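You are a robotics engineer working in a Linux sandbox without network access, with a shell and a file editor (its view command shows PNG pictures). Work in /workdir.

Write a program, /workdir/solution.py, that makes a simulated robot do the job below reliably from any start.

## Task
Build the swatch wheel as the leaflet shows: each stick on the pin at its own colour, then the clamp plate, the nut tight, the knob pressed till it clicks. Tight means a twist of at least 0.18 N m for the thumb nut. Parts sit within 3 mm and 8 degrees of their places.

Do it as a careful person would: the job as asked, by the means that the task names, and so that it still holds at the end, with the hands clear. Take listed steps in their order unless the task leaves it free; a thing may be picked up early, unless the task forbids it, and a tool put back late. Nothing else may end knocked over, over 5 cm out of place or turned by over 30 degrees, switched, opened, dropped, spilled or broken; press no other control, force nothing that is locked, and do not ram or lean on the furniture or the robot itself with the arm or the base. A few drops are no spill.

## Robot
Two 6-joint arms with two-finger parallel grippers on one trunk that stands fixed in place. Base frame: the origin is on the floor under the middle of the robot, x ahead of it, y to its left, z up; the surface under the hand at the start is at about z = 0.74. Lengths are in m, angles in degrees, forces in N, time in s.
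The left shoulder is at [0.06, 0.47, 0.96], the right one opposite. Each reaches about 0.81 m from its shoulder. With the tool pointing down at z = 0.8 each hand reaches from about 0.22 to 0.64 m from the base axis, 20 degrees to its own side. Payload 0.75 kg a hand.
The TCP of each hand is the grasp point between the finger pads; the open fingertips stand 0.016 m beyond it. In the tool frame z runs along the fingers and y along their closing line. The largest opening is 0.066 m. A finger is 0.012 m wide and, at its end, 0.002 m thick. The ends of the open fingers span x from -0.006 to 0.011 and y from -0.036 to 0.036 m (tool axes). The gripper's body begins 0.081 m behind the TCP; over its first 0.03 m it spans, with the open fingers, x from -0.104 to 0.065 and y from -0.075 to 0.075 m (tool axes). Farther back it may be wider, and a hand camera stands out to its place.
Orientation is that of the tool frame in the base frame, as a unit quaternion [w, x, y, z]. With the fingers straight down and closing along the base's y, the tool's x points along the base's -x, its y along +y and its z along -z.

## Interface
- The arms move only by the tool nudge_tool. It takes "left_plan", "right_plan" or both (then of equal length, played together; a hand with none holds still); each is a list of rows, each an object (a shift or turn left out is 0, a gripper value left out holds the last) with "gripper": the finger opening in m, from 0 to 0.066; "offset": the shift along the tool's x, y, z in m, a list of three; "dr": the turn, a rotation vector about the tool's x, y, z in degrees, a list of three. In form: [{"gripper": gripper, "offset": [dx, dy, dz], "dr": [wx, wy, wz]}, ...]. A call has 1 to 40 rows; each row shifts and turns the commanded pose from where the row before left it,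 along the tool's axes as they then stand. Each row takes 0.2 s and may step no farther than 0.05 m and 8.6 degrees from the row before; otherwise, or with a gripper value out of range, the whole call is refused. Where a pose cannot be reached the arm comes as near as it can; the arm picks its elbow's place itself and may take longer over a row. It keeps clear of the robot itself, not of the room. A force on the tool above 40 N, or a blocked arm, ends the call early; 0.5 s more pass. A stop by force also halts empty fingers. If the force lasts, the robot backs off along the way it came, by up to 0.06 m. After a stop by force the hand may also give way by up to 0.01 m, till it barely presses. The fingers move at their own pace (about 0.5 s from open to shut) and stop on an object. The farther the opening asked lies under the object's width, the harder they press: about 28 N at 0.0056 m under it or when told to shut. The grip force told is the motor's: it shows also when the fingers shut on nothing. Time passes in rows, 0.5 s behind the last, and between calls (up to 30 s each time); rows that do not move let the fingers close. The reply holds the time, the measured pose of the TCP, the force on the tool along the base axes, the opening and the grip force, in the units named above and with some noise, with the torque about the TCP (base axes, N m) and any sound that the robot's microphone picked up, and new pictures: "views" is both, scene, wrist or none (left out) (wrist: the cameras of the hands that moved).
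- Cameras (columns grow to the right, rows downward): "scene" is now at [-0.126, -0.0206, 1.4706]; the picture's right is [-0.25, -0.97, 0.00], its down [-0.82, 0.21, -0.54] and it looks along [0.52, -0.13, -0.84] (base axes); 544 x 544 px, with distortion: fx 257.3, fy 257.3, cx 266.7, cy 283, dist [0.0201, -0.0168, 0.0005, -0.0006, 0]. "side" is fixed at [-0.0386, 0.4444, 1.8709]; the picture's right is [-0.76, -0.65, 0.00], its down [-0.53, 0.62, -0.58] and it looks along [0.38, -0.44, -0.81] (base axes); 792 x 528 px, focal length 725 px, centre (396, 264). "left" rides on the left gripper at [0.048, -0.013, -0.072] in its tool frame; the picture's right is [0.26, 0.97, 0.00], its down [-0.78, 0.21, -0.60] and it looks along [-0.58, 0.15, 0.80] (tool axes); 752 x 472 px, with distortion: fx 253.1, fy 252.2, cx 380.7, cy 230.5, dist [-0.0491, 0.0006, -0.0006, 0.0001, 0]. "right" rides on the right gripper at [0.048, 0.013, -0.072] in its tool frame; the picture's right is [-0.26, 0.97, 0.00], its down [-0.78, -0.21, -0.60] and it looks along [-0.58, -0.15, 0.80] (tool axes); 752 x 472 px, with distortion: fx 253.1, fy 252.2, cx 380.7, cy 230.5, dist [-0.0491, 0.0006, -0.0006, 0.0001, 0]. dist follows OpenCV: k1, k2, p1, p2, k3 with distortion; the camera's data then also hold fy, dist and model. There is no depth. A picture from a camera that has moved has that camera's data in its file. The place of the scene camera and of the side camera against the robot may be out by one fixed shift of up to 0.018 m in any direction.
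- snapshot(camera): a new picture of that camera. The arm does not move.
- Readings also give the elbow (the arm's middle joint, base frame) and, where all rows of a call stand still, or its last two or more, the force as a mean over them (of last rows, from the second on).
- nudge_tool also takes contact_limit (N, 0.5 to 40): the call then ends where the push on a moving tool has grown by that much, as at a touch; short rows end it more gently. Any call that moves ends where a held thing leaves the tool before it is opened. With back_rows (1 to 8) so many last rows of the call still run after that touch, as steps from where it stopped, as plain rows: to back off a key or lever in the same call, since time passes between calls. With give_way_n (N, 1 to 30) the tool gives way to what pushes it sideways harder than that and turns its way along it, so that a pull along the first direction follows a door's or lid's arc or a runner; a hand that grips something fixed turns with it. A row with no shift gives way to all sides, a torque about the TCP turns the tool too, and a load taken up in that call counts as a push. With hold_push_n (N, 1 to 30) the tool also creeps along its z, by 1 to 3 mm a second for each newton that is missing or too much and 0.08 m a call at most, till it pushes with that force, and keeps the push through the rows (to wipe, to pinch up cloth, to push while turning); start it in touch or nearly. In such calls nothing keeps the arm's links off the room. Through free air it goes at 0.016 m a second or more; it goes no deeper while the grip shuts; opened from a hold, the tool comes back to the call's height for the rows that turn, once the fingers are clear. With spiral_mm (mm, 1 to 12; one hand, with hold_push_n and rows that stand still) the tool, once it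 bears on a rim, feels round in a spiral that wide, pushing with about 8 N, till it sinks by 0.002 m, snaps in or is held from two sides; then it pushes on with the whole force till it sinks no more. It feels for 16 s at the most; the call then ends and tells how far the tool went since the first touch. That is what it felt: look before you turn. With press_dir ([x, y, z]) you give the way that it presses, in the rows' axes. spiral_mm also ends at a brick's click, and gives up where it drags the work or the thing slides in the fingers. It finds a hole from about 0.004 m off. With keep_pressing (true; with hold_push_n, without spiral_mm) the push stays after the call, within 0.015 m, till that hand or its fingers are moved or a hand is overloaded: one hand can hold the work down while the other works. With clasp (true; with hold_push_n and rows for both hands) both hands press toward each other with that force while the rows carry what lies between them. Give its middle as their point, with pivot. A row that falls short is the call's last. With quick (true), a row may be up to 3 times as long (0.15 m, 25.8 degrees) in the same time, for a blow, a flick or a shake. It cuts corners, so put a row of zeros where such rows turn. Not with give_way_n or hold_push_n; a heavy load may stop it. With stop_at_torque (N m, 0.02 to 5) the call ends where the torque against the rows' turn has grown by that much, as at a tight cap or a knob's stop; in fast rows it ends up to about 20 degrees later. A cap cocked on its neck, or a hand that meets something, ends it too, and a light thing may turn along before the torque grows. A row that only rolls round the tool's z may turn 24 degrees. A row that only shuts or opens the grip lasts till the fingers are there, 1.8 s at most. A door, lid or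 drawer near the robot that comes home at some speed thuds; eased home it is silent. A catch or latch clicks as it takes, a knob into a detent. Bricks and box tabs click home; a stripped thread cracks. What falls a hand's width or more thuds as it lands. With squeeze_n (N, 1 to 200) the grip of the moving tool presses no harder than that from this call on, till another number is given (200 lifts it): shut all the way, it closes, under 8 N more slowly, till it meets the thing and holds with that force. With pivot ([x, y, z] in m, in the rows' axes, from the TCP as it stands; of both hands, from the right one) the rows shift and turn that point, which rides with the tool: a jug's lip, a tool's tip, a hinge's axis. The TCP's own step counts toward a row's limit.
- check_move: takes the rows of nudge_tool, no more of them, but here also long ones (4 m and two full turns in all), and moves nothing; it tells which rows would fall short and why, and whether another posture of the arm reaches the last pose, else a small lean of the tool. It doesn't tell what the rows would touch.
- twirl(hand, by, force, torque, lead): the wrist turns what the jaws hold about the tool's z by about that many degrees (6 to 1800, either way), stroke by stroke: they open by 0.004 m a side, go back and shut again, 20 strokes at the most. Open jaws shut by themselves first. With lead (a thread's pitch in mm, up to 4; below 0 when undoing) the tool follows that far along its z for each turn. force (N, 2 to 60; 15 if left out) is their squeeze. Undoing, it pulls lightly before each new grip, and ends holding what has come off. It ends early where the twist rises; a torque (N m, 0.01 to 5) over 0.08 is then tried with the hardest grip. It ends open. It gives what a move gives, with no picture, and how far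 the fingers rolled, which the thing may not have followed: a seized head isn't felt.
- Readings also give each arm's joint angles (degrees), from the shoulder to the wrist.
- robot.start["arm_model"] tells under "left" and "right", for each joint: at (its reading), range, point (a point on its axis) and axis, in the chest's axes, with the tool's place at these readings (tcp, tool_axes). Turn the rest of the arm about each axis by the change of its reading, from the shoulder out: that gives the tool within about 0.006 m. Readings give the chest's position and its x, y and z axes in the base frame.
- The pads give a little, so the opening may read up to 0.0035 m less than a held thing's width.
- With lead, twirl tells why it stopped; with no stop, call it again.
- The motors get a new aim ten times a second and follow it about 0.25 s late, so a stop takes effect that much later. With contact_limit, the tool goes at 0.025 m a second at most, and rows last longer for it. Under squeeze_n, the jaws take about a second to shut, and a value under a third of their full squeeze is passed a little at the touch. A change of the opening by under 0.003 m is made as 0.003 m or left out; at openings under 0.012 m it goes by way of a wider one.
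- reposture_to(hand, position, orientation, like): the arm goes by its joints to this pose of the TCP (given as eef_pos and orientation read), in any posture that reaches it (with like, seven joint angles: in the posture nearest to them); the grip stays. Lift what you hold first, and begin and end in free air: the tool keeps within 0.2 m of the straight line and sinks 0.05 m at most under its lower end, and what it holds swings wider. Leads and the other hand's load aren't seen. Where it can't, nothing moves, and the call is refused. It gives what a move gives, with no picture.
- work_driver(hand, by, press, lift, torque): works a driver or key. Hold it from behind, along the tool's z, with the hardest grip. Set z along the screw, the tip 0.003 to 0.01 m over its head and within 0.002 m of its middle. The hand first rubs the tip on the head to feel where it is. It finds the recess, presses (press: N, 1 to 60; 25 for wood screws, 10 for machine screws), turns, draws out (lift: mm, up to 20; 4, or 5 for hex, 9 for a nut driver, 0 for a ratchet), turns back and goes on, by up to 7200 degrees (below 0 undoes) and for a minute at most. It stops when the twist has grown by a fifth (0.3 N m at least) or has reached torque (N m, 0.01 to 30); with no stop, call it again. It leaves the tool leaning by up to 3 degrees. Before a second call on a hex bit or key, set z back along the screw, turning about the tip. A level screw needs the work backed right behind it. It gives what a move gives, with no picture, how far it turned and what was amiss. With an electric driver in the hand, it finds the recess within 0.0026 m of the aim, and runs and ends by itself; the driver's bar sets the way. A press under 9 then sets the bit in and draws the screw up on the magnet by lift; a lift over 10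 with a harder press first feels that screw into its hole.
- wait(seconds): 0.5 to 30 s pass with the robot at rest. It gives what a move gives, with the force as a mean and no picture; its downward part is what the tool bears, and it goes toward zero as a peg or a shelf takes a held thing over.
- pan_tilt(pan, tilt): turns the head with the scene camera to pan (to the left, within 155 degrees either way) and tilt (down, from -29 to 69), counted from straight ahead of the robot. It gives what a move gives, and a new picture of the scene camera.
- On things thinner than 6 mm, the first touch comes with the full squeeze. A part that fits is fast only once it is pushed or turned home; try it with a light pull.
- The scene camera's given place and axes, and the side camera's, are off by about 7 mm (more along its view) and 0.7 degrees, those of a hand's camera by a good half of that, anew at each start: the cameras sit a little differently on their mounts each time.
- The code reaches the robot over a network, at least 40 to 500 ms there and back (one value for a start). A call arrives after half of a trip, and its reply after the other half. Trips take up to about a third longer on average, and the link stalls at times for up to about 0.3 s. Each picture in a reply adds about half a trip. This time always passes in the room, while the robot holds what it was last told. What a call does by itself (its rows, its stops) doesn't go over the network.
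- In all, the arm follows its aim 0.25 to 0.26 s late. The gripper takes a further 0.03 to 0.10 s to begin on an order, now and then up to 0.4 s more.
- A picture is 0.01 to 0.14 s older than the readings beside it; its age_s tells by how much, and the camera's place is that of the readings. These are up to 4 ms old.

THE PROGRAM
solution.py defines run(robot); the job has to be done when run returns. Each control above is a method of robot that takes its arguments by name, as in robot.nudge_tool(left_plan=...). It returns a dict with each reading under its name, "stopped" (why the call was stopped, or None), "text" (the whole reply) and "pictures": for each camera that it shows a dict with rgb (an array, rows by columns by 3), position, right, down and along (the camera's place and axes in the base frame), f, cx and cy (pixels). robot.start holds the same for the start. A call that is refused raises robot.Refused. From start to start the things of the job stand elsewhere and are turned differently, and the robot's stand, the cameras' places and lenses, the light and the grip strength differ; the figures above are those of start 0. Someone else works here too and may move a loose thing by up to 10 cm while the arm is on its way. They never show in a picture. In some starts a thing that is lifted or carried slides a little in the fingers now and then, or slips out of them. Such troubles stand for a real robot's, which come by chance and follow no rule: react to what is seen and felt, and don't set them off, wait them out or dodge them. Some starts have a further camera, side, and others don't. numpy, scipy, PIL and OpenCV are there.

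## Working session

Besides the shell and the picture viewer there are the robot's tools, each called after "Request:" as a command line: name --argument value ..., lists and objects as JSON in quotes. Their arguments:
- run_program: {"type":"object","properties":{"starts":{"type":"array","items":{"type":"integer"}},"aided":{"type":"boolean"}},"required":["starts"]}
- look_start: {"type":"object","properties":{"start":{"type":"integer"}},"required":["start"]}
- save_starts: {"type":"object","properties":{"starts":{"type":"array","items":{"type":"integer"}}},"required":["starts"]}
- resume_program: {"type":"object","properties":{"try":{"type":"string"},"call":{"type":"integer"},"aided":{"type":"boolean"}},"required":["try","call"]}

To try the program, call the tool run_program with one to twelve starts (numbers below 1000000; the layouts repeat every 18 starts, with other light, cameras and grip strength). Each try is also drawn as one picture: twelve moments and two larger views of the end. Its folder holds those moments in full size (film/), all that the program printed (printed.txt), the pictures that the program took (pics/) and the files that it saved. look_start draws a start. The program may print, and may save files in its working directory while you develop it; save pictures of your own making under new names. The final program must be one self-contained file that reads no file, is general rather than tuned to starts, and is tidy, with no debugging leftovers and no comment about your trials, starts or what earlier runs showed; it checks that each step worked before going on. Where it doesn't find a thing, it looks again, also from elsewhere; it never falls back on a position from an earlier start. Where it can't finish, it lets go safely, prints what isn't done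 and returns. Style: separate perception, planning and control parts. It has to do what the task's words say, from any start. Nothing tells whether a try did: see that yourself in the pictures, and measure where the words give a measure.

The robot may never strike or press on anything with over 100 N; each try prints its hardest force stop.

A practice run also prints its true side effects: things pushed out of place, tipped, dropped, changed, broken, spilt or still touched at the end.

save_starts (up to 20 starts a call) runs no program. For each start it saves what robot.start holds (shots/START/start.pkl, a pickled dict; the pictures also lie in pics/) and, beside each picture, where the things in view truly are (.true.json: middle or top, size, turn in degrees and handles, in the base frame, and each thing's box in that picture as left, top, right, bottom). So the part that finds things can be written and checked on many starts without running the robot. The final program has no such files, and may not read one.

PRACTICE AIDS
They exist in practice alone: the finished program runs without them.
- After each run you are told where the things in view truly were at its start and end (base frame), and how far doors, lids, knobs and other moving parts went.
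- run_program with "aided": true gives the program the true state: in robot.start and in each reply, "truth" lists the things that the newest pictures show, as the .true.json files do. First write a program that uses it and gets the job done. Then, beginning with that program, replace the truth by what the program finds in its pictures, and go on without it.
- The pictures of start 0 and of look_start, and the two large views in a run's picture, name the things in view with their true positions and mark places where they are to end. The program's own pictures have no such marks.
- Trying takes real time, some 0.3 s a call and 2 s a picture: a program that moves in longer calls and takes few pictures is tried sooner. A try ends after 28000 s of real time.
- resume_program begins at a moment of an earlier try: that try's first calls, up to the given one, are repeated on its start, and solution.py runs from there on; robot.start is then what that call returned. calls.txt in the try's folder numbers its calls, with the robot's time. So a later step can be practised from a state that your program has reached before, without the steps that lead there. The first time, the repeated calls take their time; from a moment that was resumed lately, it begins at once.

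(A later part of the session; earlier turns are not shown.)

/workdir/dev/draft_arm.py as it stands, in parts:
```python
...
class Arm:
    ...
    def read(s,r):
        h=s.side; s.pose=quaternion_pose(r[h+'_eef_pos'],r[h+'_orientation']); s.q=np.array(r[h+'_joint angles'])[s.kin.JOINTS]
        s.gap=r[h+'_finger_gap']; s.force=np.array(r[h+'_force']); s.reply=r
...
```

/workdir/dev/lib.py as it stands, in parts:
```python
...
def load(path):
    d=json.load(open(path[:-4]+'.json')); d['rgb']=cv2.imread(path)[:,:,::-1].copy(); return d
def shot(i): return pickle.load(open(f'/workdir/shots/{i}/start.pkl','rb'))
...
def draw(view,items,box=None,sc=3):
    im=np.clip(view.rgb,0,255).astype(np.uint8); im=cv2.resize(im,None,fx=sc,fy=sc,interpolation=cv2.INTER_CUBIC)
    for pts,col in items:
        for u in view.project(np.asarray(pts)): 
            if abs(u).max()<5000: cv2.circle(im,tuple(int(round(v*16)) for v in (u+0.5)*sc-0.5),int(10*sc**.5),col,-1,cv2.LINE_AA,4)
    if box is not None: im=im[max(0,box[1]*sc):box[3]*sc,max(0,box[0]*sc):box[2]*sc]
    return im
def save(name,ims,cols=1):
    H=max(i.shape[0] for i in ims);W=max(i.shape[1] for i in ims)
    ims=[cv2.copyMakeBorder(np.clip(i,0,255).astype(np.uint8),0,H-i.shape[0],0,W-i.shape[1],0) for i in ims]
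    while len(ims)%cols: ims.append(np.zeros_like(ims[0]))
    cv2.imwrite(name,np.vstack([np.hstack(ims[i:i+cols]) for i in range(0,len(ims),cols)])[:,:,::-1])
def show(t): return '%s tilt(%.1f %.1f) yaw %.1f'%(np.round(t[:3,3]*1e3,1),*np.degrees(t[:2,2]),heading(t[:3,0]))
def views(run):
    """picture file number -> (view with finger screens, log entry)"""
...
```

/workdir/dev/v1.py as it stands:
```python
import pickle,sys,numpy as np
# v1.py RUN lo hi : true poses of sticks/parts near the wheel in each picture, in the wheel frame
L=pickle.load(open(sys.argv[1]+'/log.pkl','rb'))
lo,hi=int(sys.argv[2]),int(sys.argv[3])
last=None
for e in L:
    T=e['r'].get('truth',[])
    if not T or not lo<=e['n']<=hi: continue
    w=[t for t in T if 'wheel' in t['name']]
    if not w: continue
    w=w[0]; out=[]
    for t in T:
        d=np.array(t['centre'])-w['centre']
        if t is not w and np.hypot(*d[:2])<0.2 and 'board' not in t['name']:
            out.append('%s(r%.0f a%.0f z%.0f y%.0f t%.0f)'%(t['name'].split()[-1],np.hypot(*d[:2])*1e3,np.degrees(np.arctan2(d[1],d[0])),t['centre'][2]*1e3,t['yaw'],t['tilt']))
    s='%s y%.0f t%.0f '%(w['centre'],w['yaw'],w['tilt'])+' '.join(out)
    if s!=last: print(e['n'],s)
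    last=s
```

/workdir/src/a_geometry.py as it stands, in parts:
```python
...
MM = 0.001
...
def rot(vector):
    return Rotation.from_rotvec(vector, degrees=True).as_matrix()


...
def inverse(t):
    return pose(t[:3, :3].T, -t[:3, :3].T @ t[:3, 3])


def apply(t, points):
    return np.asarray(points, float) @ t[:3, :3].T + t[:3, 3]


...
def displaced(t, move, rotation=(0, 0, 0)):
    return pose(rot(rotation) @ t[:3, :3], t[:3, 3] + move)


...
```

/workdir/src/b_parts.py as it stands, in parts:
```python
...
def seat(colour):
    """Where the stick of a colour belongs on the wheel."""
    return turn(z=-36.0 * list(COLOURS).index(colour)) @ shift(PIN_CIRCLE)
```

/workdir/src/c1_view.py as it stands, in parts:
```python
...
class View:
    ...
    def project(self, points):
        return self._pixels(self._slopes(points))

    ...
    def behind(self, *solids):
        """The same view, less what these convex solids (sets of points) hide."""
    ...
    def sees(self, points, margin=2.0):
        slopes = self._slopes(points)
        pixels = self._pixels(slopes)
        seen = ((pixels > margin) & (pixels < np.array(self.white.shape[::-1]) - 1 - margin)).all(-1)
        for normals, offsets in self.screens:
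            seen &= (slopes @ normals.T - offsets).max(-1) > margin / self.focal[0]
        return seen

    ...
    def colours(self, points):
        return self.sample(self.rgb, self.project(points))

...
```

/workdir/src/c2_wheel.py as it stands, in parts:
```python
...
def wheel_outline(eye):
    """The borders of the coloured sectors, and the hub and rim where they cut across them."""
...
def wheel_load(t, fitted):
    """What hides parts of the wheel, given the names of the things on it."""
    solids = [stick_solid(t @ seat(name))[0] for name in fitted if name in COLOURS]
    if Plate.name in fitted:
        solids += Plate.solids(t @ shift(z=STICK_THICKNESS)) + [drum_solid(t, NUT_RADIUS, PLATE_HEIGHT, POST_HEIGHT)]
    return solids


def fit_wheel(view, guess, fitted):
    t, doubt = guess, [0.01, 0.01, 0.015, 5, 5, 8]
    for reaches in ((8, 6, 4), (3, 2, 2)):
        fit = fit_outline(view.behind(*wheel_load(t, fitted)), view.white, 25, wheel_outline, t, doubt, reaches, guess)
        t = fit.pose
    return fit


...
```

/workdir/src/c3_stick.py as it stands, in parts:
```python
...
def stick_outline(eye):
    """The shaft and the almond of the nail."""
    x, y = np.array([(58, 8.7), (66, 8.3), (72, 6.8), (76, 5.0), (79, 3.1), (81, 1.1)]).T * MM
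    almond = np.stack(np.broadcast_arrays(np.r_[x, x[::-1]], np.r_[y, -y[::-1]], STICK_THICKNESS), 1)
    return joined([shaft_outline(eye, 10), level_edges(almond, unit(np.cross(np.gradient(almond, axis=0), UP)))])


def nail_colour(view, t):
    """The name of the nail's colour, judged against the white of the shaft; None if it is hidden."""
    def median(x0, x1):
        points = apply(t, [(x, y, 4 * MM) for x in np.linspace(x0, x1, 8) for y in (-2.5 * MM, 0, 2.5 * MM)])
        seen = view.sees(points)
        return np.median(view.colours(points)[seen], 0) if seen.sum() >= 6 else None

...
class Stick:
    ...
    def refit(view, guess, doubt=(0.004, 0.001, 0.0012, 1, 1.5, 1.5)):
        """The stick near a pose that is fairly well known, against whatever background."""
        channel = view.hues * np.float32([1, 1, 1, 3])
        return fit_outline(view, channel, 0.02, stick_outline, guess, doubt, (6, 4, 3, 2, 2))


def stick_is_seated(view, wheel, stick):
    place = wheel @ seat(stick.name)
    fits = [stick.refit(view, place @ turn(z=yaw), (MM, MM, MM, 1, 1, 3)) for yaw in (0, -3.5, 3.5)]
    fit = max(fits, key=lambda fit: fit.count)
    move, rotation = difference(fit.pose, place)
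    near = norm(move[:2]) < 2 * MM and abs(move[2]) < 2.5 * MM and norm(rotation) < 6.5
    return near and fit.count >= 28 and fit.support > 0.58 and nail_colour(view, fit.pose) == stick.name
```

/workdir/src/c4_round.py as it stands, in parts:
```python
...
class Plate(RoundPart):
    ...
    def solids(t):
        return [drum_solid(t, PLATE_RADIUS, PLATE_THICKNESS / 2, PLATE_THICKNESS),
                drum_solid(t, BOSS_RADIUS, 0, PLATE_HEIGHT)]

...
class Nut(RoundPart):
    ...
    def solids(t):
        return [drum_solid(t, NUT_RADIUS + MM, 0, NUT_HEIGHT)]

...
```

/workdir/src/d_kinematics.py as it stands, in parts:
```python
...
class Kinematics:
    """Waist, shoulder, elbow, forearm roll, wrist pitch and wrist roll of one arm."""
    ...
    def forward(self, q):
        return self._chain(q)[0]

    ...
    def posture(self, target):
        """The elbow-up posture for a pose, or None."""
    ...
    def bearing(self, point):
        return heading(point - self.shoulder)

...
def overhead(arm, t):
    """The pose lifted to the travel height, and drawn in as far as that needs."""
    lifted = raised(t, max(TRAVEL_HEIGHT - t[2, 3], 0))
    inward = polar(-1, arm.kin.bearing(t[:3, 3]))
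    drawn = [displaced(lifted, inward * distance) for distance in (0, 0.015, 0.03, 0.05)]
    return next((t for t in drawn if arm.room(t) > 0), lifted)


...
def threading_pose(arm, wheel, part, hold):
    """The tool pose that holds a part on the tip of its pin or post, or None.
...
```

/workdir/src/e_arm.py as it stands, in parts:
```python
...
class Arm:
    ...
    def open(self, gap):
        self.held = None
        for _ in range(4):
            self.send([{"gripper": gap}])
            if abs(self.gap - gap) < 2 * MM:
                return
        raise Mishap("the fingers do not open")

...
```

Request:
run_program --starts '[0,7]' --aided true

```text
start 0: the program crashed; ended at 530 s after 308 calls; force stops 0; side effects: swatch pink is still touched; picture: runs/013_start0/film.png
truly, at the start (base frame, m): swatch wheel base middle [0.546, -0.109, 0.784], turned 180.0 degrees; swatch stick middle [0.495, -0.36, 0.759], turned -180.0 degrees; swatch stick middle [0.509, 0.19, 0.759], turned -180.0 degrees; swatch stick middle [0.495, -0.29, 0.759], turned -180.0 degrees; swatch stick middle [0.509, 0.12, 0.759], turned -180.0 degrees; swatch stick middle [0.495, -0.43, 0.759], turned -180.0 degrees; swatch stick middle [0.508, 0.225, 0.759], turned -180.0 degrees; swatch stick middle [0.495, -0.325, 0.759], turned -180.0 degrees; swatch stick middle [0.509, 0.085, 0.759], turned -180.0 degrees; swatch stick middle [0.495, -0.395, 0.759], turned -180.0 degrees; swatch stick middle [0.509, 0.155, 0.759], turned -180.0 degrees; clamp plate middle [0.628, 0.13, 0.756], turned -112.0 degrees; thumb nut middle [0.62, -0.334, 0.752], turned 38.0 degrees; gem knob middle [0.616, -0.514, 0.752], turned -162.0 degrees; right swatch board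 middle [0.545, -0.36, 0.748], turned -90.0 degrees; left swatch board middle [0.558, 0.156, 0.748], turned -90.0 degrees
truly, at the end (base frame, m): swatch wheel base middle [0.316, -0.004, 0.784], turned -167.0 degrees; swatch stick middle [0.331, -0.071, 0.786], turned -77.0 degrees; swatch stick middle [0.289, -0.068, 0.786], turned -114.0 degrees; swatch stick middle [0.257, -0.04, 0.786], turned -149.0 degrees; swatch stick middle [0.247, 0.001, 0.786], turned 175.0 degrees; swatch stick middle [0.263, 0.041, 0.786], turned 139.0 degrees; swatch stick middle [0.3, 0.063, 0.786], turned 103.0 degrees; swatch stick middle [0.342, 0.06, 0.786], turned 67.0 degrees; swatch stick middle [0.507, 0.086, 0.863], turned 178.0 degrees; swatch stick middle [0.495, -0.395, 0.759], turned 180.0 degrees; swatch stick middle [0.509, 0.155, 0.759], turned -180.0 degrees; clamp plate middle [0.628, 0.13, 0.756], turned -112.0 degrees; thumb nut middle [0.62, -0.334, 0.752], turned 38.0 degrees; gem knob middle [0.616, -0.514, 0.752], turned -162.0 degrees; left swatch board middle [0.558, 0.156, 0.748], turned -90.0 degrees; right swatch board middle [0.545, -0.36, 0.748], turned -90.0 degrees
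o way there; nothing moved
# recover
# fit_stick pink
Trying again: reposture_to was refused: it found no way there; nothing moved
# recover
# fit_stick pink
Trying again: reposture_to was refused: it found no way there; nothing moved
# recover
# fit_stick pink
Trying again: reposture_to was refused: it found no way there; nothing moved
# recover
# fit_stick pink
Traceback (most recent call last):
  File "solution.py", line 964, in call
    reply = getattr(self.robot, name)(**arguments)
Refused: it found no way there; nothing moved

During handling of the above exception, another exception occurred:

Traceback (most recent call last):
  File "solution.py", line 1583, in run
    try: _run(robot)
         ~~~~^^^^^^^
  File "solution.py", line 1509, in run
    job.build()
    ~~~~~~~~~^^
  File "solution.py", line 1504, in build
    self.fit_sticks()
    ~~~~~~~~~~~~~~~^^
  File "solution.py", line 1470, in fit_sticks
    self.persist(self.fit_stick, stick)
    ~~~~~~~~~~~~^^^^^^^^^^^^^^^^^^^^^^^
  File "solution.py", line 1493, in persist
    return step(*arguments)
  File "solution.py", line 1569, in g
    r=f(*a,**k)
  File "solution.py", line 1441, in fit_stick
    arm, tip = self.bring(stick)
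               ~~~~~~~~~~^^^^^^^
  File "solution.py", line 1398, in bring
    self.travel(arm, threading_pose(arm, self.wheel, part, arm.hold))
    ~~~~~~~~~~~^^^^^^^^^^^^^^^^^^^^^^^^^^^^^^^^^^^^^^^^^^^^^^^^^^^^^^
  File "solution.py", line 1172, in travel
    arm.fly(target)
    ~~~~~~~^^^^^^^^
  File "solution.py", line 1080, in fly
    self.swing(overhead(self, target))
    ~~~~~~~~~~^^^^^^^^^^^^^^^^^^^^^^^^
  File "solution.py", line 1087, in swing
    reply = self.call("reposture_to", hand=self.side, position=command[:3, 3].tolist(), orientation=[w, x, y, z],
  File "solution.py", line 1537, in _logged
    r=_call(self,name,**kw)
  File "solution.py", line 966, in call
    raise Mishap(f"{name} was refused: {refusal}")
<run_path>.Mishap: reposture_to was refused: it found no way there; nothing moved

start 7: the program crashed; ended at 658 s after 369 calls; force stops 0; side effects: swatch brown is still touched; picture: runs/013_start7/film.png
truly, at the start (base frame, m): swatch wheel base middle [0.57, -0.005, 0.784], turned 98.0 degrees; swatch stick middle [0.492, -0.319, 0.759], turned 179.0 degrees; swatch stick middle [0.508, 0.241, 0.759], turned -176.0 degrees; swatch stick middle [0.493, -0.249, 0.759], turned 179.0 degrees; swatch stick middle [0.513, 0.171, 0.759], turned -176.0 degrees; swatch stick middle [0.491, -0.389, 0.759], turned 179.0 degrees; swatch stick middle [0.505, 0.276, 0.759], turned -176.0 degrees; swatch stick middle [0.493, -0.284, 0.759], turned 179.0 degrees; swatch stick middle [0.516, 0.137, 0.759], turned -176.0 degrees; swatch stick middle [0.492, -0.354, 0.759], turned 179.0 degrees; swatch stick middle [0.51, 0.206, 0.759], turned -176.0 degrees; clamp plate middle [0.615, 0.214, 0.756], turned -86.0 degrees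; thumb nut middle [0.621, -0.269, 0.752], turned 138.0 degrees; gem knob middle [0.587, -0.477, 0.752], turned 93.0 degrees; left swatch board middle [0.56, 0.21, 0.748], turned -86.0 degrees; right swatch board middle [0.542, -0.32, 0.748], turned -91.0 degrees
truly, at the end (base frame, m): swatch wheel base middle [0.31, 0.005, 0.784], turned 96.0 degrees; swatch stick middle [0.241, -0.002, 0.786], turned -174.0 degrees; swatch stick middle [0.249, 0.04, 0.786], turned 150.0 degrees; swatch stick middle [0.282, 0.069, 0.786], turned 113.0 degrees; swatch stick middle [0.324, 0.073, 0.786], turned 78.0 degrees; swatch stick middle [0.361, 0.052, 0.786], turned 43.0 degrees; swatch stick middle [0.379, 0.013, 0.786], turned 6.0 degrees; swatch stick middle [0.37, -0.029, 0.786], turned -30.0 degrees; swatch stick middle [0.338, -0.058, 0.786], turned -66.0 degrees; swatch stick middle [0.32, 0.015, 0.911], turned 63.0 degrees; swatch stick middle [0.51, 0.206, 0.759], turned -176.0 degrees; clamp plate middle [0.615, 0.214, 0.756], turned -86.0 degrees; thumb nut middle [0.621, -0.269, 0.752], turned 138.0 degrees; gem knob middle [0.587, -0.477, 0.752], turned 93.0 degrees; left swatch board middle [0.56, 0.21, 0.748], turned -86.0 degrees; right swatch board middle [0.542, -0.32, 0.748], turned -91.0 degrees
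1.6) yaw 179.2
    find_wheel -> None
    find_wheel -> None
# locate_wheel right
  [360 639] r 5 [298.1 -54.7 874.6] e [ 0.1 -2.6 -0.9 -0.   0.4  0.3] q [ 60  30  82   1  68 162] F [-1.5, -1.5, -7.3] g 9.9 33
  [361 642] r repost [318.1   2.6 915.7] e None q [62 42 54 -1 86  0] F [-9.0, -16.0, -2.7] g 9.9 33
  [362] picture
    find_wheel -> [311.8   1.5 781.2] tilt(0.4 0.4) yaw -174.8 s0.93 n185
Trying again: the wheel has moved
# recover
# fit_stick brown
  [363 646] r repost [299.4 -56.3 875.7] e None q [ 60  30  82   1  68 163] F [8.9, 13.2, -2.6] g 9.9 33
  [364] picture
    held_pose brown -> [28.5 -0.2  8.6] tilt(1.1 -1.6) yaw 179.8
    find_wheel -> [312.2   4.3 782.1] tilt(-0.4 -0.2) yaw -174.3 s0.91 n103
# thread right
  [365 650] r 9 [298.9 -55.6 801.9] e [ 0.2  0.  -0.2  0.1  0.   0.3] q [ 60  37  86   0  58 162] F [2.2, 3.9, 4.2] g 9.9 33
  [366] picture
    held_pose brown -> [28.5 -0.4  9.2] tilt(1.7 -1.8) yaw 179.3
    find_wheel -> None
    find_wheel -> None
# locate_wheel right
  [367 654] r 5 [297.3 -55.3 875. ] e [ 0.1 -2.5 -0.9  0.1  0.2  0. ] q [ 60  30  82   0  68 162] F [-1.3, -2.1, -6.7] g 9.9 33
  [368 657] r repost [318.3   3.3 915.7] e None q [62 42 53 -1 87  0] F [-8.3, -16.9, -3.5] g 9.9 33
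  [369] picture
    find_wheel -> [311.8   2.  781.2] tilt(0.3 0.2) yaw -174.8 s0.93 n185
Traceback (most recent call last):
  File "solution.py", line 1583, in run
    try: _run(robot)
         ~~~~^^^^^^^
  File "solution.py", line 1509, in run
    job.build()
    ~~~~~~~~~^^
  File "solution.py", line 1504, in build
    self.fit_sticks()
    ~~~~~~~~~~~~~~~^^
  File "solution.py", line 1470, in fit_sticks
    self.persist(self.fit_stick, stick)
    ~~~~~~~~~~~~^^^^^^^^^^^^^^^^^^^^^^^
  File "solution.py", line 1493, in persist
    return step(*arguments)
  File "solution.py", line 1569, in g
    r=f(*a,**k)
  File "solution.py", line 1442, in fit_stick
    self.thread(arm, tip)
    ~~~~~~~~~~~^^^^^^^^^^
  File "solution.py", line 1569, in g
    r=f(*a,**k)
  File "solution.py", line 1420, in thread
    self.offset(arm, tip)
    ~~~~~~~~~~~^^^^^^^^^^
  File "solution.py", line 1569, in g
    r=f(*a,**k)
  File "solution.py", line 1413, in offset
    raise Mishap("the wheel has moved")
<run_path>.Mishap: the wheel has moved
```

```bash
cd /workdir; cat > dev/lg.sh <<'E'
#!/bin/bash
# lg.sh RUN from to : compact log lines between call numbers
awk -v a=$2 -v b=$3 '{ if (match($0,/^  \[[0-9]+/)) n=substr($0,4,RLENGTH-3)+0; if (n>=a && n<=b) print }' /workdir/runs/$1/printed.txt | sed 's/ e \[[^]]*\]//; s/ e None//; s/  */ /g; s/\[ /[/g' | cut -c1-${4:-170}
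E
chmod +x dev/lg.sh; dev/lg.sh 013_start0 290 308; for r in 013_start0 013_start7; do grep -E '^#|Trying|offset|seated' runs/$r/printed.txt | sed 's/# fit_stick/\n/; s/  */ /g; s/# take.*//; s/# thread.*//; s/offset \(left\|right\) ->//; s/stick_is_seated//; s/# inspect_sticks.*/I/' | tr '\n' ' ' | cut -c1-1500; echo; done
```

```text
 [290 509] r repost [351.8 -459.9 900.2] q [1 -6 129 2 53 0] F [10.1, 0.8, -1.9] g 66.0 0
 [291 512] l repost [515.1 94.7 874.8] q [42 54 39 -6 84 -132] F [-15.0, 14.0, -0.3] g 66.0 0
 [292 514] l 8 [514.1 93.9 798.9] q [42 58 46 -6 73 -131] F [3.1, -1.1, 3.0] g 66.0 0
 [293] picture
 find pink [543.7 95.8 749.6] -> [549.3 92.8 755.8] tilt(0.5 -0.2) yaw -175.0 s0.89 n68
 [294 517] l 7 [517.8 91.7 778.8] q [41 61 43 -6 73 -135] F [-12.8, 12.4, 1.9] g 26.0 0
 [295 519] l 7 [519.5 91.4 782.4] q [41 61 43 -6 73 -135] F [0.0, -0.3, 3.8] g 26.0 0
 [296 521] l 5 [518.7 90.6 767.9] q [42 62 43 -6 71 -135] F [1.1, -0.9, 2.5] g 26.0 0
 [297 522] l 2 [519.5 90. 767.8] q [41 63 43 -6 71 -135] F [1.8, -1.3, 3.3] g 26.0 0
 [298 523] l 2 [519.1 90. 764.9] q [42 63 43 -6 70 -135] F [2.8, -1.6, 3.0] g 26.0 0
 [299 525] l 1 [519. 89.8 764.7] q [41 63 43 -6 70 -135] F [-1.1, 2.1, 4.5] g 9.9 28
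 [300 526] l 4 [518.2 90. 790.3] q [42 60 43 -6 73 -135] F [5.6, -5.7, -5.5] g 9.9 28
 [301] picture
 held_pose pink -> [27.7 -0.3 13.5] tilt(9.6 0.0) yaw 179.6
 [302 528] l 4 [517.1 90.9 868.9] q [41 56 36 -5 85 -136] F [0.9, -0.3, -5.5] g 9.9 28
Trying again: reposture_to was refused: it found no way there; nothing moved
# recover
# fit_stick pink
Trying again: reposture_to was refused: it found no way there; nothing moved
# recover
# fit_stick pink
Trying again: reposture_to was refused: it found no way there; nothing moved
# recover
# fit_stick pink
Trying again: reposture_to was refused: it found no way there; nothing moved
# recover
# fit_stick pink
Trying again: reposture_to was refused: it found no way there; nothing moved
# recover
# fit_stick pink
Traceback (most recent call last):
 File "solution.py", line 964, in call
 reply = getattr(self.robot, name)(**arguments)
Refused: it found no way there; nothing moved

During handling of the above exception, another exception occurred:

Traceback (most recent call last):
 File "solution.py", line 1583, in run
 try: _run(robot)
 ~~~~^^^^^^^
 File "solution.py", line 1509, in run
 job.build()
 ~~~~~~~~~^^
 File "solution.py", line 1504, in build
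 self.fit_sticks()
 ~~~~~~~~~~~~~~~^^
 File "solution.py", line 1470, in fit_sticks
 self.persist(self.fit_stick, stick)
 ~~~~~~~~~~~~^^^^^^^^^^^^^^^^^^^^^^^
 File "solution.py", line 1493, in persist
 return step(*arguments)
 File "solution.py", line 1569, in g
 r=f(*a,**k)
 File "solution.py", line 1441, in fit_stick
 arm, tip = self.bring(stick)
 ~~~~~~~~~~^^^^^^^
 File "solution.py", line 1398, in bring
 self.travel(arm, threading_pose(arm, self.wheel, part, arm.hold))
 ~~~~~~~~~~~^^^^^^^^^^^^^^^^^^^^^^^^^^^^^^^^^^^^^^^^^^^^^^^^^^^^^^
 File "solution.py", line 1172, in travel
 arm.fly(target)
 ~~~~~~~^^^^^^^^
 File "solution.py", line 1080, in fly
 self.swing(overhead(self, target))
 ~~~~~~~~~~^^^^^^^^^^^^^^^^^^^^^^^^
 File "solution.py", line 1087, in swing
 reply = self.call("reposture_to", hand=self.side, position=command[:3, 3].tolist(), orientation=[w, x, y, z],
 File "solution.py", line 1537, in _logged
 r=_call(self,name,**kw)
 File "solution.py", line 966, in call
 raise Mishap(f"{name} was refused: {refusal}")
<run_path>.Mishap: reposture_to was refused: it found no way there; nothing moved
# locate_wheel # move_wheel [310. 0. 785.9] Trying again: stopped in row 11 (right hand): the held thing left the tool; the commanded pose is now the measured one # recover # locate_wheel # move_wheel [310. 0. 783.3]   red     [-1.1 -3.3 3.4]   [-0.3 -0.2 -5.2] I   red -> False   red -> False   red -> False   red -> False Trying again: the red stick is not on its pin # recover   red     [-1.5 -1. 3.9]   [-0.5 -0.3 -6. ] I   red -> True   orange     [-0.3 1.7 1.6]   [ 0.2 -0.9 -6.6] I   orange -> True   yellow     [ 0.9 -0.2 4.2]   [-0.3 0.1 -6.2] I   yellow -> True   green     [ 1.6 -0.4 4.4]   [-0.2 -0.7 -7.4] I   green -> True   teal     [-0.8 -1.1 3. ]   [-0.5 -0.1 -6.4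] I   teal -> True   blue     [-1.9 -1.5 4.3]   [-0.6 0.4 -6.2] I   blue -> True   purple     [-1.3 -3.3 0.4]   [-0.7 -0.1 -4.5] I   purple -> True   pink  Trying again: reposture_to was refused: it found no way there; nothing moved # recover   pink Trying again: reposture_to was refused: it found no way there; nothing moved # recover   pink Trying again: reposture_to was refused: it found no way there; nothing moved # recover   pink Trying again: reposture_to was refused: it found no way there; nothing moved # recover   pink Trying again: reposture_to was refused: it found no way there; nothing moved # recover   pink 

# locate_wheel # move_wheel [310. 0. 779.2] Trying again: stopped in row 16 (right hand): the held thing left the tool; the commanded pose is now the measured one # recover # locate_wheel # move_wheel [310. 0. 780.1]   red     [1.2 1.6 4.3]   [-0.5 -0.4 -6.6] I   red -> True   orange     [-0.5 -1.4 4.5]   [-0.6 0.2 -5.2] I   orange -> True   yellow     [-2.4 -2.5 0.1]   [-0.5 0.3 -6.3] I   yellow -> True   green     [-1.3 -3.4 3.9]   [-0.5 -0.2 -6.1] I   green -> True   teal     [ 0.7 -1.2 2.6]   [ 0.2 0.5 -5.7] I   teal -> True   blue     [ 3.6 2.8 -4.3]   [-3.6 -0.8 -4.4]   [ 0. -0.1 -5.5] I   blue -> True   purple     [1.3 0. 2.9]   [ 0.1 0.2 -7. ] I   purple -> True   pink     [-0.7 1. 0.5]   [ 0.1 -0.9 -6. ] I   pink -> True   brown     [-1.8 3.2 -7. ] # locate_wheel right Trying again: the wheel has moved # recover   brown    [-2.3 3.7 -7.1] # locate_wheel right Trying again: the wheel has moved # recover   brown  # locate_wheel right Trying again: the wheel has moved # recover   brown    [ -3.1 1.9 -10.5] # locate_wheel right Trying again: the wheel has moved # recover   brown  # locate_wheel right Trying again: the wheel has moved # recover   brown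  # locate_wheel right  self.offset(arm, tip)  File "solution.py", line 1413, in offset 
```

```bash
cd /workdir && cat > dev/w8.py <<'E'
exec(open('/workdir/dev/lib.py').read())
run=sys.argv[1]; V=views(run); ims=[]
for k,(f,e) in V.src.items():
    if e['n'] in map(int,sys.argv[2:]):
        v=V[k]
        if e['held']:
            P={'clamp plate':Plate,'thumb nut':Nut,'gem knob':Knob}.get(e['held'],Stick)
            v=v.behind(*P.solids(e['pose']@e['hold']))
        fit=fit_wheel(v,e['wheel'],e['fitted']); print(e['n'],show(e['wheel']),'|',show(fit.pose),fit.support,fit.count)
        t=fit.pose; P=apply(t,wheel_outline(apply(inverse(t),v.eye))[0]); s=v.behind(*wheel_load(t,e['fitted'])).sees(P,3)
        ims.append(draw(v,[(P[s],(0,255,0))],(130,0,630,330),2))
save('v/a.png',ims,2)
E
python3 dev/w8.py runs/013_start7 364 366
```

```text
364 [312.7   2.5 781.2] tilt(0.0 -0.0) yaw -174.8 | [312.2   4.3 782.1] tilt(-0.4 -0.1) yaw -174.3 0.911504424778761 103
366 [311.4   4.1 781.8] tilt(0.0 -0.0) yaw -174.3 | [312.1   3.  782. ] tilt(0.5 0.3) yaw -174.2 0.7477477477477478 83
```

View /workdir/v/a.png

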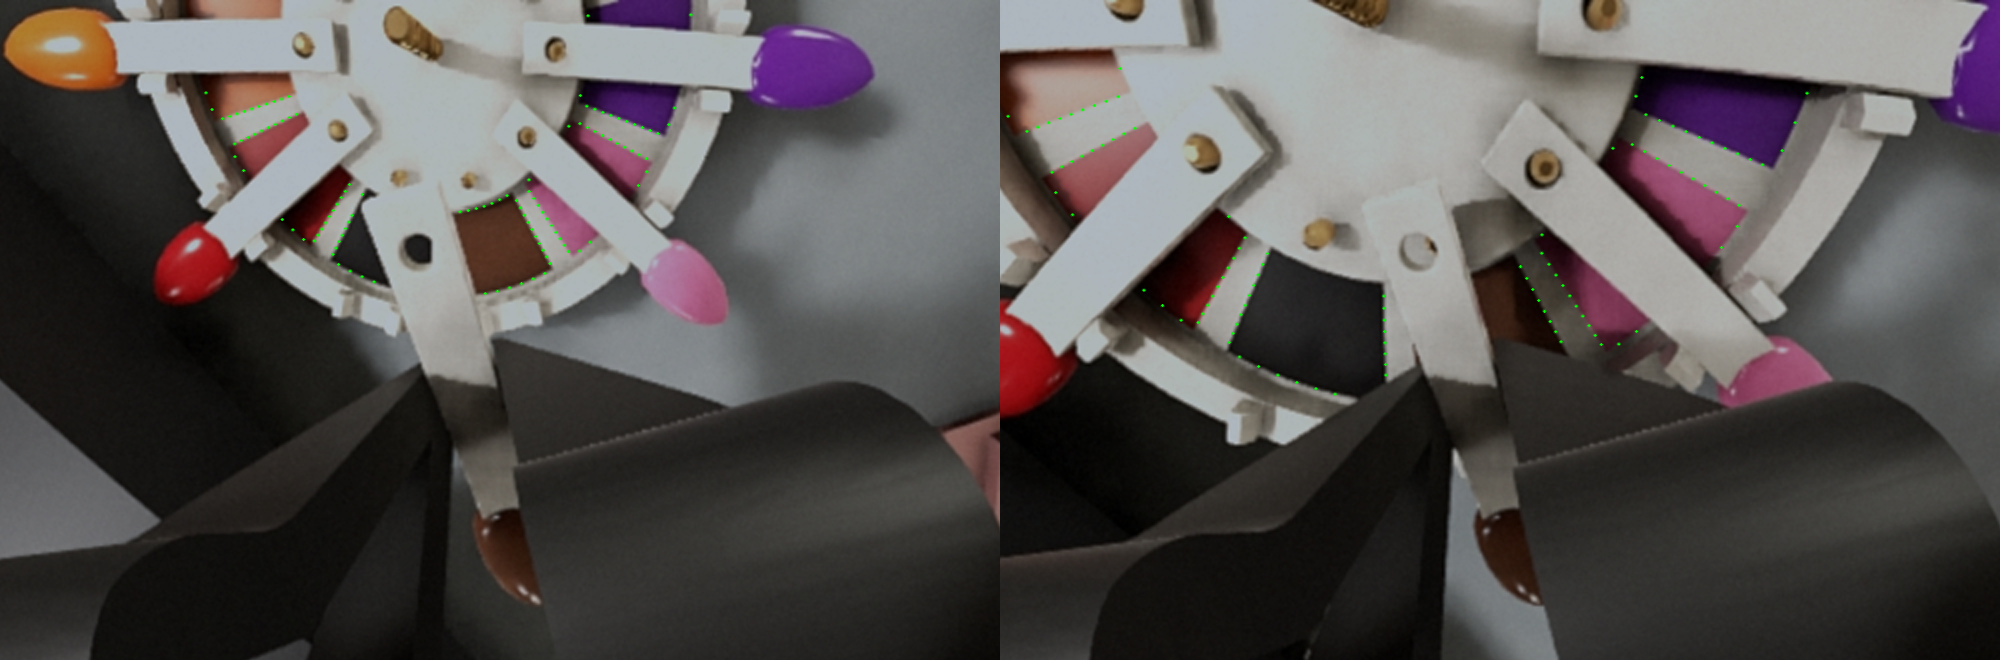

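```bash
cd /workdir && dev/lg.sh 013_start0 24 56 150; dev/lg.sh 013_start0 60 90 150 | grep -v picture
```

```text
 [24 58] l repost [503.3 300.1 892.2] q [21 28 82 0 70 0] F [12.6, -4.9, -1.4] g 66.0 0
 [25] picture
 [26 62] l repost [591.4 305.8 892.1] q [17 39 63 0 70 0] F [-13.7, 3.4, 0.4] g 66.0 0
 [27] picture
 [28 66] l repost [503.8 499.3 894. ] q [-4 22 92 0 66 0] F [12.4, -0.4, -1.4] g 66.0 0
 [29] picture
 [30 70] l repost [612.8 501.9 893. ] q [-3 45 52 0 83 0] F [-17.2, -0.5, -2.3] g 66.0 0
 [31] picture
 [32 74] l repost [384.7 298.7 895.7] q [28 9 111 0 60 -1] F [9.3, -3.8, -1.7] g 66.0 0
 [33] picture
 [34 78] l repost [384.3 500.3 897.1] q [-5 2 120 0 57 0] F [9.1, 0.7, -1.7] g 66.0 0
 [35] picture
 [36 82] l repost [486.7 111.5 892.1] q [40 39 63 0 70 0] F [-11.2, 9.9, -0.1] g 66.0 0
 [37] picture
 find pink [500. 100. 746.] -> [543.7 95.8 749.6] tilt(0.5 0.1) yaw -174.4 s0.91 n69
 [38 86] l repost [577. 122.2 887.6] q [34 51 43 0 70 0] F [-14.9, 9.7, -0.2] g 66.0 0
 [39] picture
 [40 91] l repost [283.8 281.2 894. ] q [40 3 121 0 66 0] F [8.2, -5.3, -1.7] g 66.0 0
 [41] picture
 [42 94] l repost [313.6 508.1 884.4] q [-8 5 123 0 72 0] F [0.5, -0.6, 2.4] g 66.0 0
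 [43] picture
 [44 98] l repost [382.1 99.1 893.7] q [49 31 77 0 72 -1] F [-7.8, 8.2, 0.6] g 66.0 0
 [45] picture
 [46 102] l repost [264.2 97.4 893.8] q [61 19 97 0 64 0] F [5.4, -10.3, -1.7] g 66.0 0
 [47] picture
 [48 106] l repost [351.5 458.5 899.6] q [2 -4 127 0 56 2] F [9.3, -1.9, -1.9] g 66.0 0
 [49 108] r repost [500.7 -100.5 898.2] q [40 50 42 0 86 -1] F [-15.6, -12.9, -2.6] g 66.0 0
 [50] picture
 [51 114] r repost [574.2 -123.2 886.8] q [34 48 49 1 65 0] F [18.8, 12.0, -0.8] g 66.0 0
 [52] picture
 find gem knob [610. -100. 786.] -> [746.7 -30.8 788.9] tilt(0.2 0.2) yaw -0.0 s0.64 n32
 [53 120] r repost [381.4 -99.1 897.3] q [49 29 79 1 70 -1] F [9.2, 10.5, -2.1] g 66.0 0
 [54] picture
 [55 125] r repost [261.1 -98.3 900.2] q [61 17 99 1 62 -1] F [4.7, 10.1, -0.8] g 66.0 0
 [56] picture
 [60 136] r 2 [547.7 -105.4 856.6] q [37 54 44 1 73 0] F [-9.2, -6.8, 0.4] g 50.1 0
 find_wheel -> [544.2 -105.6 785.5] tilt(0.7 -0.3) yaw -88.6 s0.99 n266
 [62 138] r 2 [547.2 -103.2 854.3] q [36 54 43 2 73 -1] F [-6.4, -3.2, 2.3] g 30.0 0
 [63 140] r 5 [548.2 -104.8 813.9] q [36 56 46 2 68 -1] F [2.9, 1.6, 4.5] g 30.0 0
 [64 141] r 1 [547.5 -104.2 812.3] q [36 57 46 1 68 -1] F [-15.2, -10.3, 2.5] g 5.2 28
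 [65 145] r 28 [438.8 -104.3 810.9] q [44 38 82 0 50 7] F [5.2, 3.9, 1.0] g 0.0 22 stopped in row 11 (right hand): the held thing left the tool; the c
Trying again: stopped in row 11 (right hand): the held thing left the tool; the commanded pose is now the measured one
# recover
 [66 146] r 1 [438.4 -104.7 810.8] q [44 38 82 0 51 7] F [1.8, 2.4, 0.8] g 20.0 0
 [67 147] r 4 [440.7 -102.5 851.6] q [44 35 79 0 55 7] F [-0.3, -0.6, -6.1] g 20.0 0
# locate_wheel
 [68 149] r 4 [442.6 -100.4 885.7] q [44 32 77 0 60 7] F [-0.2, 0.0, -6.5] g 20.0 0
 [69 151] r repost [530.4 -116.7 926.5] q [36 45 46 1 79 -1] F [-15.5, -11.0, -2.1] g 20.0 0
 find_wheel -> [489.1 -105.9 783.5] tilt(0.3 0.1) yaw -69.3 s0.94 n168
# move_wheel [310. 0. 783.3]
 [71 156] r repost [492.5 -102.4 876.3] q [40 49 49 1 81 -20] F [1.0, 0.5, 2.1] g 20.0 0
 [72 157] r 2 [491.5 -102.3 856.1] q [40 50 51 1 79 -20] F [2.6, 2.6, 3.0] g 50.1 0
 find_wheel -> [489.2 -103.3 784. ] tilt(-0.1 -0.3) yaw -69.6 s0.99 n293
 [74 158] r 2 [491. -100.5 852.1] q [40 50 51 2 78 -20] F [2.4, 2.2, 3.1] g 30.0 0
 [75 160] r 4 [491.2 -99.7 811.8] q [40 53 53 2 72 -21] F [3.3, 2.6, 3.5] g 30.0 0
 [76 161] r 1 [491.2 -99.8 811.3] q [40 53 54 2 72 -21] F [5.8, 5.3, 8.3] g 5.2 28
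 [77 167] r 24 [315.7 -3.1 803. ] q [61 46 68 1 65 0] F [-6.9, -16.2, -4.9] g 5.3 28
 [78 168] r 3 [312.3 2.1 803. ] q [61 46 67 2 66 1] F [-8.0, -16.3, -5.8] g 5.2 28
 [79 170] r 1 [309.9 6.8 806.4] q [62 47 66 2 66 1] F [-5.5, -10.1, -1.1] g 30.2 0
 [80 171] r 5 [309.6 7.1 848.4] q [62 43 64 1 72 1] F [1.6, 2.8, -5.7] g 30.2 0
 [81 173] r 1 [310.4 6.8 850.3] q [62 43 64 1 72 2] F [-0.3, -1.6, -5.2] g 66.0 0
 find_wheel -> [312.3 1.2 784.3] tilt(-0.0 -0.2) yaw -75.3 s1.00 n297
# fit_stick red
# take right red
 [83 175] r 3 [310.5 7.2 871.9] q [62 42 61 1 76 2] F [-0.7, -1.1, -5.4] g 66.0 0
 [84 178] r repost [504.5 -355.2 876.3] q [14 25 91 2 62 -169] F [12.0, 3.7, -1.4] g 66.0 0
 [85 181] r 8 [505.4 -356. 806.2] q [14 32 94 2 52 -169] F [2.0, 1.0, 3.5] g 66.0 0
 find red [531.1 -355.5 754.7] -> [533.1 -358.3 755.9] tilt(1.3 -0.0) yaw -178.9 s0.99 n75
 [87 184] r 7 [507. -358.4 785.5] q [13 35 94 2 49 -169] F [2.6, -0.3, 3.7] g 26.0 0
 [88 186] r 6 [506.6 -358.2 768.1] q [13 37 94 2 47 -169] F [0.4, -0.6, 3.0] g 26.0 0
 [89 187] r 2 [506.4 -357.8 765.1] q [13 37 95 2 46 -169] F [1.9, 0.7, 2.9] g 26.0 0
 [90 188] r 1 [505.4 -358. 764.2] q [13 37 95 2 46 -169] F [-6.9, -0.9, 3.5] g 9.9 29
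```

```bash
cd /workdir && grep -E '^    find [a-z]+ ' runs/013_start0/printed.txt | head -14 | sed 's/  */ /g' | cut -c1-110; cat > dev/w9.py <<'E'
exec(open('/workdir/dev/lib.py').read())
run='runs/013_start0'; V=views(run); L=pickle.load(open(run+'/log.pkl','rb'))
ims=[]
for k,(f,e) in V.src.items():
    if e['fitted']==['red'] and not e['held'] and e['pose'][0,3]<0.42:
        v=V[k]; w=fit_wheel(v,e['wheel'],e['fitted']).pose; place=w@seat('red')
        fit=Stick.refit(v,place,(MM,MM,MM,1,1,3)); d=inverse(place)@fit.pose
        print(e['n'],show(d),'%.2f'%fit.support,fit.count,nail_colour(v,fit.pose),np.median(v.colours(apply(fit.pose,[[0.06+0.002*i,0,0.004] for i in range(6)])),0),np.median(v.colours(apply(fit.pose,[[0.03+0.002*i,0,0.004] for i in range(6)])),0))
        P=apply(fit.pose,stick_outline(apply(inverse(fit.pose),v.eye))[0]); c=v.project(P).mean(0).astype(int)
        ims.append(draw(v,[(P,(0,255,0))],(c[0]-100,c[1]-100,c[0]+100,c[1]+100),2))
save('v/a.png',ims[:4],4)
class A:
    def __init__(s,st,side,skew): s.kin=Kinematics(st,side); s.sign=1 if side=='left' else -1; s.skew=skew
    def as_read(s,t): return displaced(t,0,-(rot([0,0,s.kin.bearing(t[:3,3])])@s.skew))
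    def room(s,t): return s.kin.room(s.as_read(t))
e=L[-1]; a=A(shot(0),'left',e['skew']); print(e['skew'])
t=threading_pose(a,e['wheel'],Stick('pink'),e['hold']); o=overhead(a,t); print(show(t),show(o),a.kin.posture(a.as_read(o)))
q0=e['q']; q1=a.kin.posture(a.as_read(o))
print([np.round(a.kin.forward(q0+(q1-q0)*s)[:3,3]*1e3) for s in np.linspace(0,1,6)])
E
python3 dev/w9.py; python3 dev/v1.py runs/013_start0 97 112
```

```text
 find brown [ 540. -250. 750.] -> [ 480.8 -286.4 759.7] tilt(-0.4 -0.0) yaw 1.6 s0.83 n52
 find orange [540. 250. 750.] -> [544.1 194.1 755.6] tilt(0.2 0.0) yaw -174.4 s0.91 n69
 find green [540. 250. 750.] -> [550.1 127.8 760.3] tilt(0.2 0.6) yaw -173.5 s0.90 n47
 find blue [540. 250. 750.] -> [541. 229.2 756.2] tilt(0.2 0.0) yaw -174.6 s0.88 n67
 find black [540. 250. 750.] -> [547.1 158.4 754.1] tilt(0.0 0.0) yaw -173.7 s0.86 n56
 find clamp plate [540. 250. 750.] -> [624.3 145.9 749.9] tilt(1.2 -0.4) yaw -0.0 s0.66 n57
 find teal [ 540. -380. 750.] -> [ 531.9 -427.1 756.1] tilt(0.1 -0.0) yaw -178.6 s0.89 n68
 find thumb nut [ 540. -380. 750.] -> [ 616.1 -329.6 747.9] tilt(0.1 0.0) yaw 0.0 s0.85 n46
 find pink [500. 100. 746.] -> [543.7 95.8 749.6] tilt(0.5 0.1) yaw -174.4 s0.91 n69
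 find gem knob [ 610. -100. 786.] -> [746.7 -30.8 788.9] tilt(0.2 0.2) yaw -0.0 s0.64 n32
 find red [ 500. -300. 746.] -> [ 531.1 -355.5 754.7] tilt(-0.3 -0.0) yaw -178.4 s0.89 n68
 find yellow [ 500. -300. 746.] -> [ 529.2 -285.1 755.9] tilt(0.2 0.2) yaw -178.5 s0.86 n65
 find purple [ 500. -300. 746.] -> [ 529.8 -320.2 756. ] tilt(0.6 -0.2) yaw -178.6 s0.88 n67
 find red [ 531.1 -355.5 754.7] -> [ 533.1 -358.3 755.9] tilt(1.3 -0.0) yaw -178.9 s0.99 n75
105 [ 0.5 -0.6  0.2] tilt(0.0 -0.0) yaw 1.0 0.27 16 None [101.3111 105.2211 106.5007] [172.5313 167.5887 162.0708]
108 [-0.7  0.5  0.1] tilt(0.0 0.1) yaw -2.1 0.27 15 None [202.7569 211.868  213.3758] [167.362  142.194  134.0857]
110 [-0.6 -0.4  0. ] tilt(-0.0 -0.0) yaw -0.9 0.28 10 None [75.002  77.5356 78.0807] [150.6176  97.9505  92.1182]
112 [-0.1  0.6 -0.2] tilt(0.3 0.0) yaw 0.3 0.30 18 None [199.4964 198.9403 196.6402] [160.7243 148.6873 142.4637]
137 [ 0.1 -0.5  0.4] tilt(-0.5 -0.1) yaw -0.0 0.92 55 red [142.1104  13.4695  14.7819] [200.5267 201.1218 198.2875]
[ 0.4101 -2.7858  0.    ]
[364.6  33.1 801.1] tilt(-8.1 -5.1) yaw -147.5 [364.6  33.1 875. ] tilt(-8.1 -5.1) yaw -147.5 [51.4728 44.0739 57.995   9.9217 81.9156 82.4289]
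[array([517.,  91., 869.]), array([488.,  75., 869.]), array([459.,  61., 870.]), array([428.,  50., 871.]), array([397.,  40., 873.]), array([365.,  33., 875.])]
97 [0.316, -0.004, 0.784] y-167 t0 stick(r72 a-78 z797 y-77 t6)
98 [0.316, -0.004, 0.784] y-167 t0 stick(r69 a-76 z801 y-78 t3)
99 [0.316, -0.004, 0.784] y-167 t0 stick(r69 a-77 z793 y-78 t3)
100 [0.316, -0.004, 0.784] y-167 t0 stick(r69 a-77 z790 y-78 t3)
102 [0.316, -0.004, 0.784] y-167 t0 stick(r122 a-76 z764 y-75 t27)
103 [0.316, -0.004, 0.784] y-167 t0 stick(r136 a-74 z743 y-67 t0)
```

```bash
cd /workdir && dev/lg.sh 013_start0 96 105 150; dev/lg.sh 013_start0 1 19 130 | grep -v '^ find'; cat > dev/w10.py <<'E'
exec(open('/workdir/dev/lib.py').read())
run=sys.argv[1]; V=views(run); ims=[]
for k,(f,e) in V.src.items():
    if e['n'] in map(int,sys.argv[2:]):
        im=draw(V[k],[],None,1); cv2.putText(im,'n%d'%e['n'],(4,14),0,0.5,(255,255,0),1); ims.append(im); print(e['n'],e['gain'])
save('v/a.png',ims,2)
E
python3 dev/w10.py runs/013_start0 14 18 101 105
```

```text
 [96 200] r 9 [326.3 -59.6 805.2] q [55 35 89 8 51 126] F [2.6, 1.4, 3.4] g 9.9 28
 [97] picture
 held_pose red -> [26.3 -1. 11.7] tilt(3.1 -0.2) yaw 179.0
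 find_wheel -> [312.5 -0.1 781.9] tilt(-1.3 3.0) yaw -75.9 s0.91 n125
 offset right -> [-1.1 -3.3 3.4]
 [98 203] r 8 [327.1 -55.6 807.6] q [56 36 86 4 54 130] F [2.8, 0.5, 2.8] g 9.9 28
 [99 204] r 3 [326.9 -55.2 799.9] q [56 37 86 4 53 130] F [1.5, 1.5, 4.4] g 9.9 28
 [100 205] r 2 [326.6 -55.9 797.2] q [56 37 87 4 52 130] F [2.8, 1.3, 4.4] g 9.9 28
 [101] picture
 held_pose red -> [26.3 -1. 11.4] tilt(2.7 -0.0) yaw 179.3
 find_wheel -> [311.9 1.2 785.2] tilt(0.4 -0.1) yaw -75.8 s0.91 n111
 offset right -> [-0.3 -0.2 -5.2]
 [102 208] r 1 [326.5 -55.6 797.1] q [56 37 87 4 52 131] F [0.8, 1.3, 3.7] g 19.9 0
 [103 210] r 5 [325.7 -55.8 831. ] q [56 34 86 4 57 131] F [0.0, -0.4, -6.6] g 19.9 0
 [104 211] r 1 [326.3 -55.9 832.4] q [56 33 86 4 57 131] F [3.0, 4.4, -4.3] g 66.0 0
# inspect_sticks right
 [105] picture
 find_wheel -> [311.3 1.4 785.3] tilt(0.3 -0.4) yaw -75.7 s0.87 n138
 stick_is_seated red -> False
 [1 1] r 1 [401.1 -324.6 1025.9] q [23 3 93 0 85 23] F [2.1, 0.8, 0.7] g 66.0 0
 [2 3] r repost [331.2 -329.3 862. ] q [27 3 127 0 49 -63] F [2.1, -0.1, 3.7] g 66.0 0
 [3] picture
 [4 6] r 4 [332.5 -328.1 878.6] q [27 1 126 0 52 -63] F [0.6, -1.8, -6.6] g 66.0 0
 [5 7] r repost [351.4 -460.1 900. ] q [2 -4 128 0 56 2] F [9.8, 0.7, -3.2] g 66.0 0
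 [6 8] l 1 [354.2 5.2 970.1] q [58 46 36 0 99 58] F [-8.5, 13.3, -5.0] g 66.0 0
 [7 11] l repost [332.4 329.3 864.9] q [27 3 127 0 49 -63] F [8.0, -4.5, -2.4] g 66.0 0
 [8] picture
 [9 13] l 4 [333.9 329.4 879.5] q [27 0 126 0 51 -63] F [-0.6, 0.2, -7.3] g 66.0 0
 [10 15] l repost [351.4 459. 899.8] q [2 -4 127 0 56 2] F [8.8, -1.0, -2.3] g 66.0 0
# locate_wheel
 [11 18] r repost [518.3 -38.5 913.7] q [43 44 53 0 59 0] F [-12.0, -10.5, -1.1] g 66.0 0
 [12] picture
 [13 20] r repost [541.1 -248.7 899.8] q [24 37 65 1 76 -1] F [14.2, 5.6, -1.1] g 66.0 0
 [14] picture
 [15 34] r repost [351.6 -458.7 900.2] q [2 -6 129 1 54 1] F [10.5, 1.3, -1.1] g 66.0 0
 [16 37] l repost [543.5 250.7 897.6] q [24 39 62 0 79 0] F [-13.1, 6.6, -1.9] g 66.0 0
 [17] picture
 [18 45] l repost [352.4 458.3 900.1] q [2 -4 127 0 56 2] F [9.6, -1.3, -1.4] g 66.0 0
 [19 46] r repost [540.2 -380.7 903.7] q [10 28 79 1 70 -1] F [-11.2, -2.3, -1.0] g 66.0 0
14 [0.7968 0.8326 0.8691]
101 [0.7968 0.8326 0.8691]
105 [0.7968 0.8326 0.8691]
```

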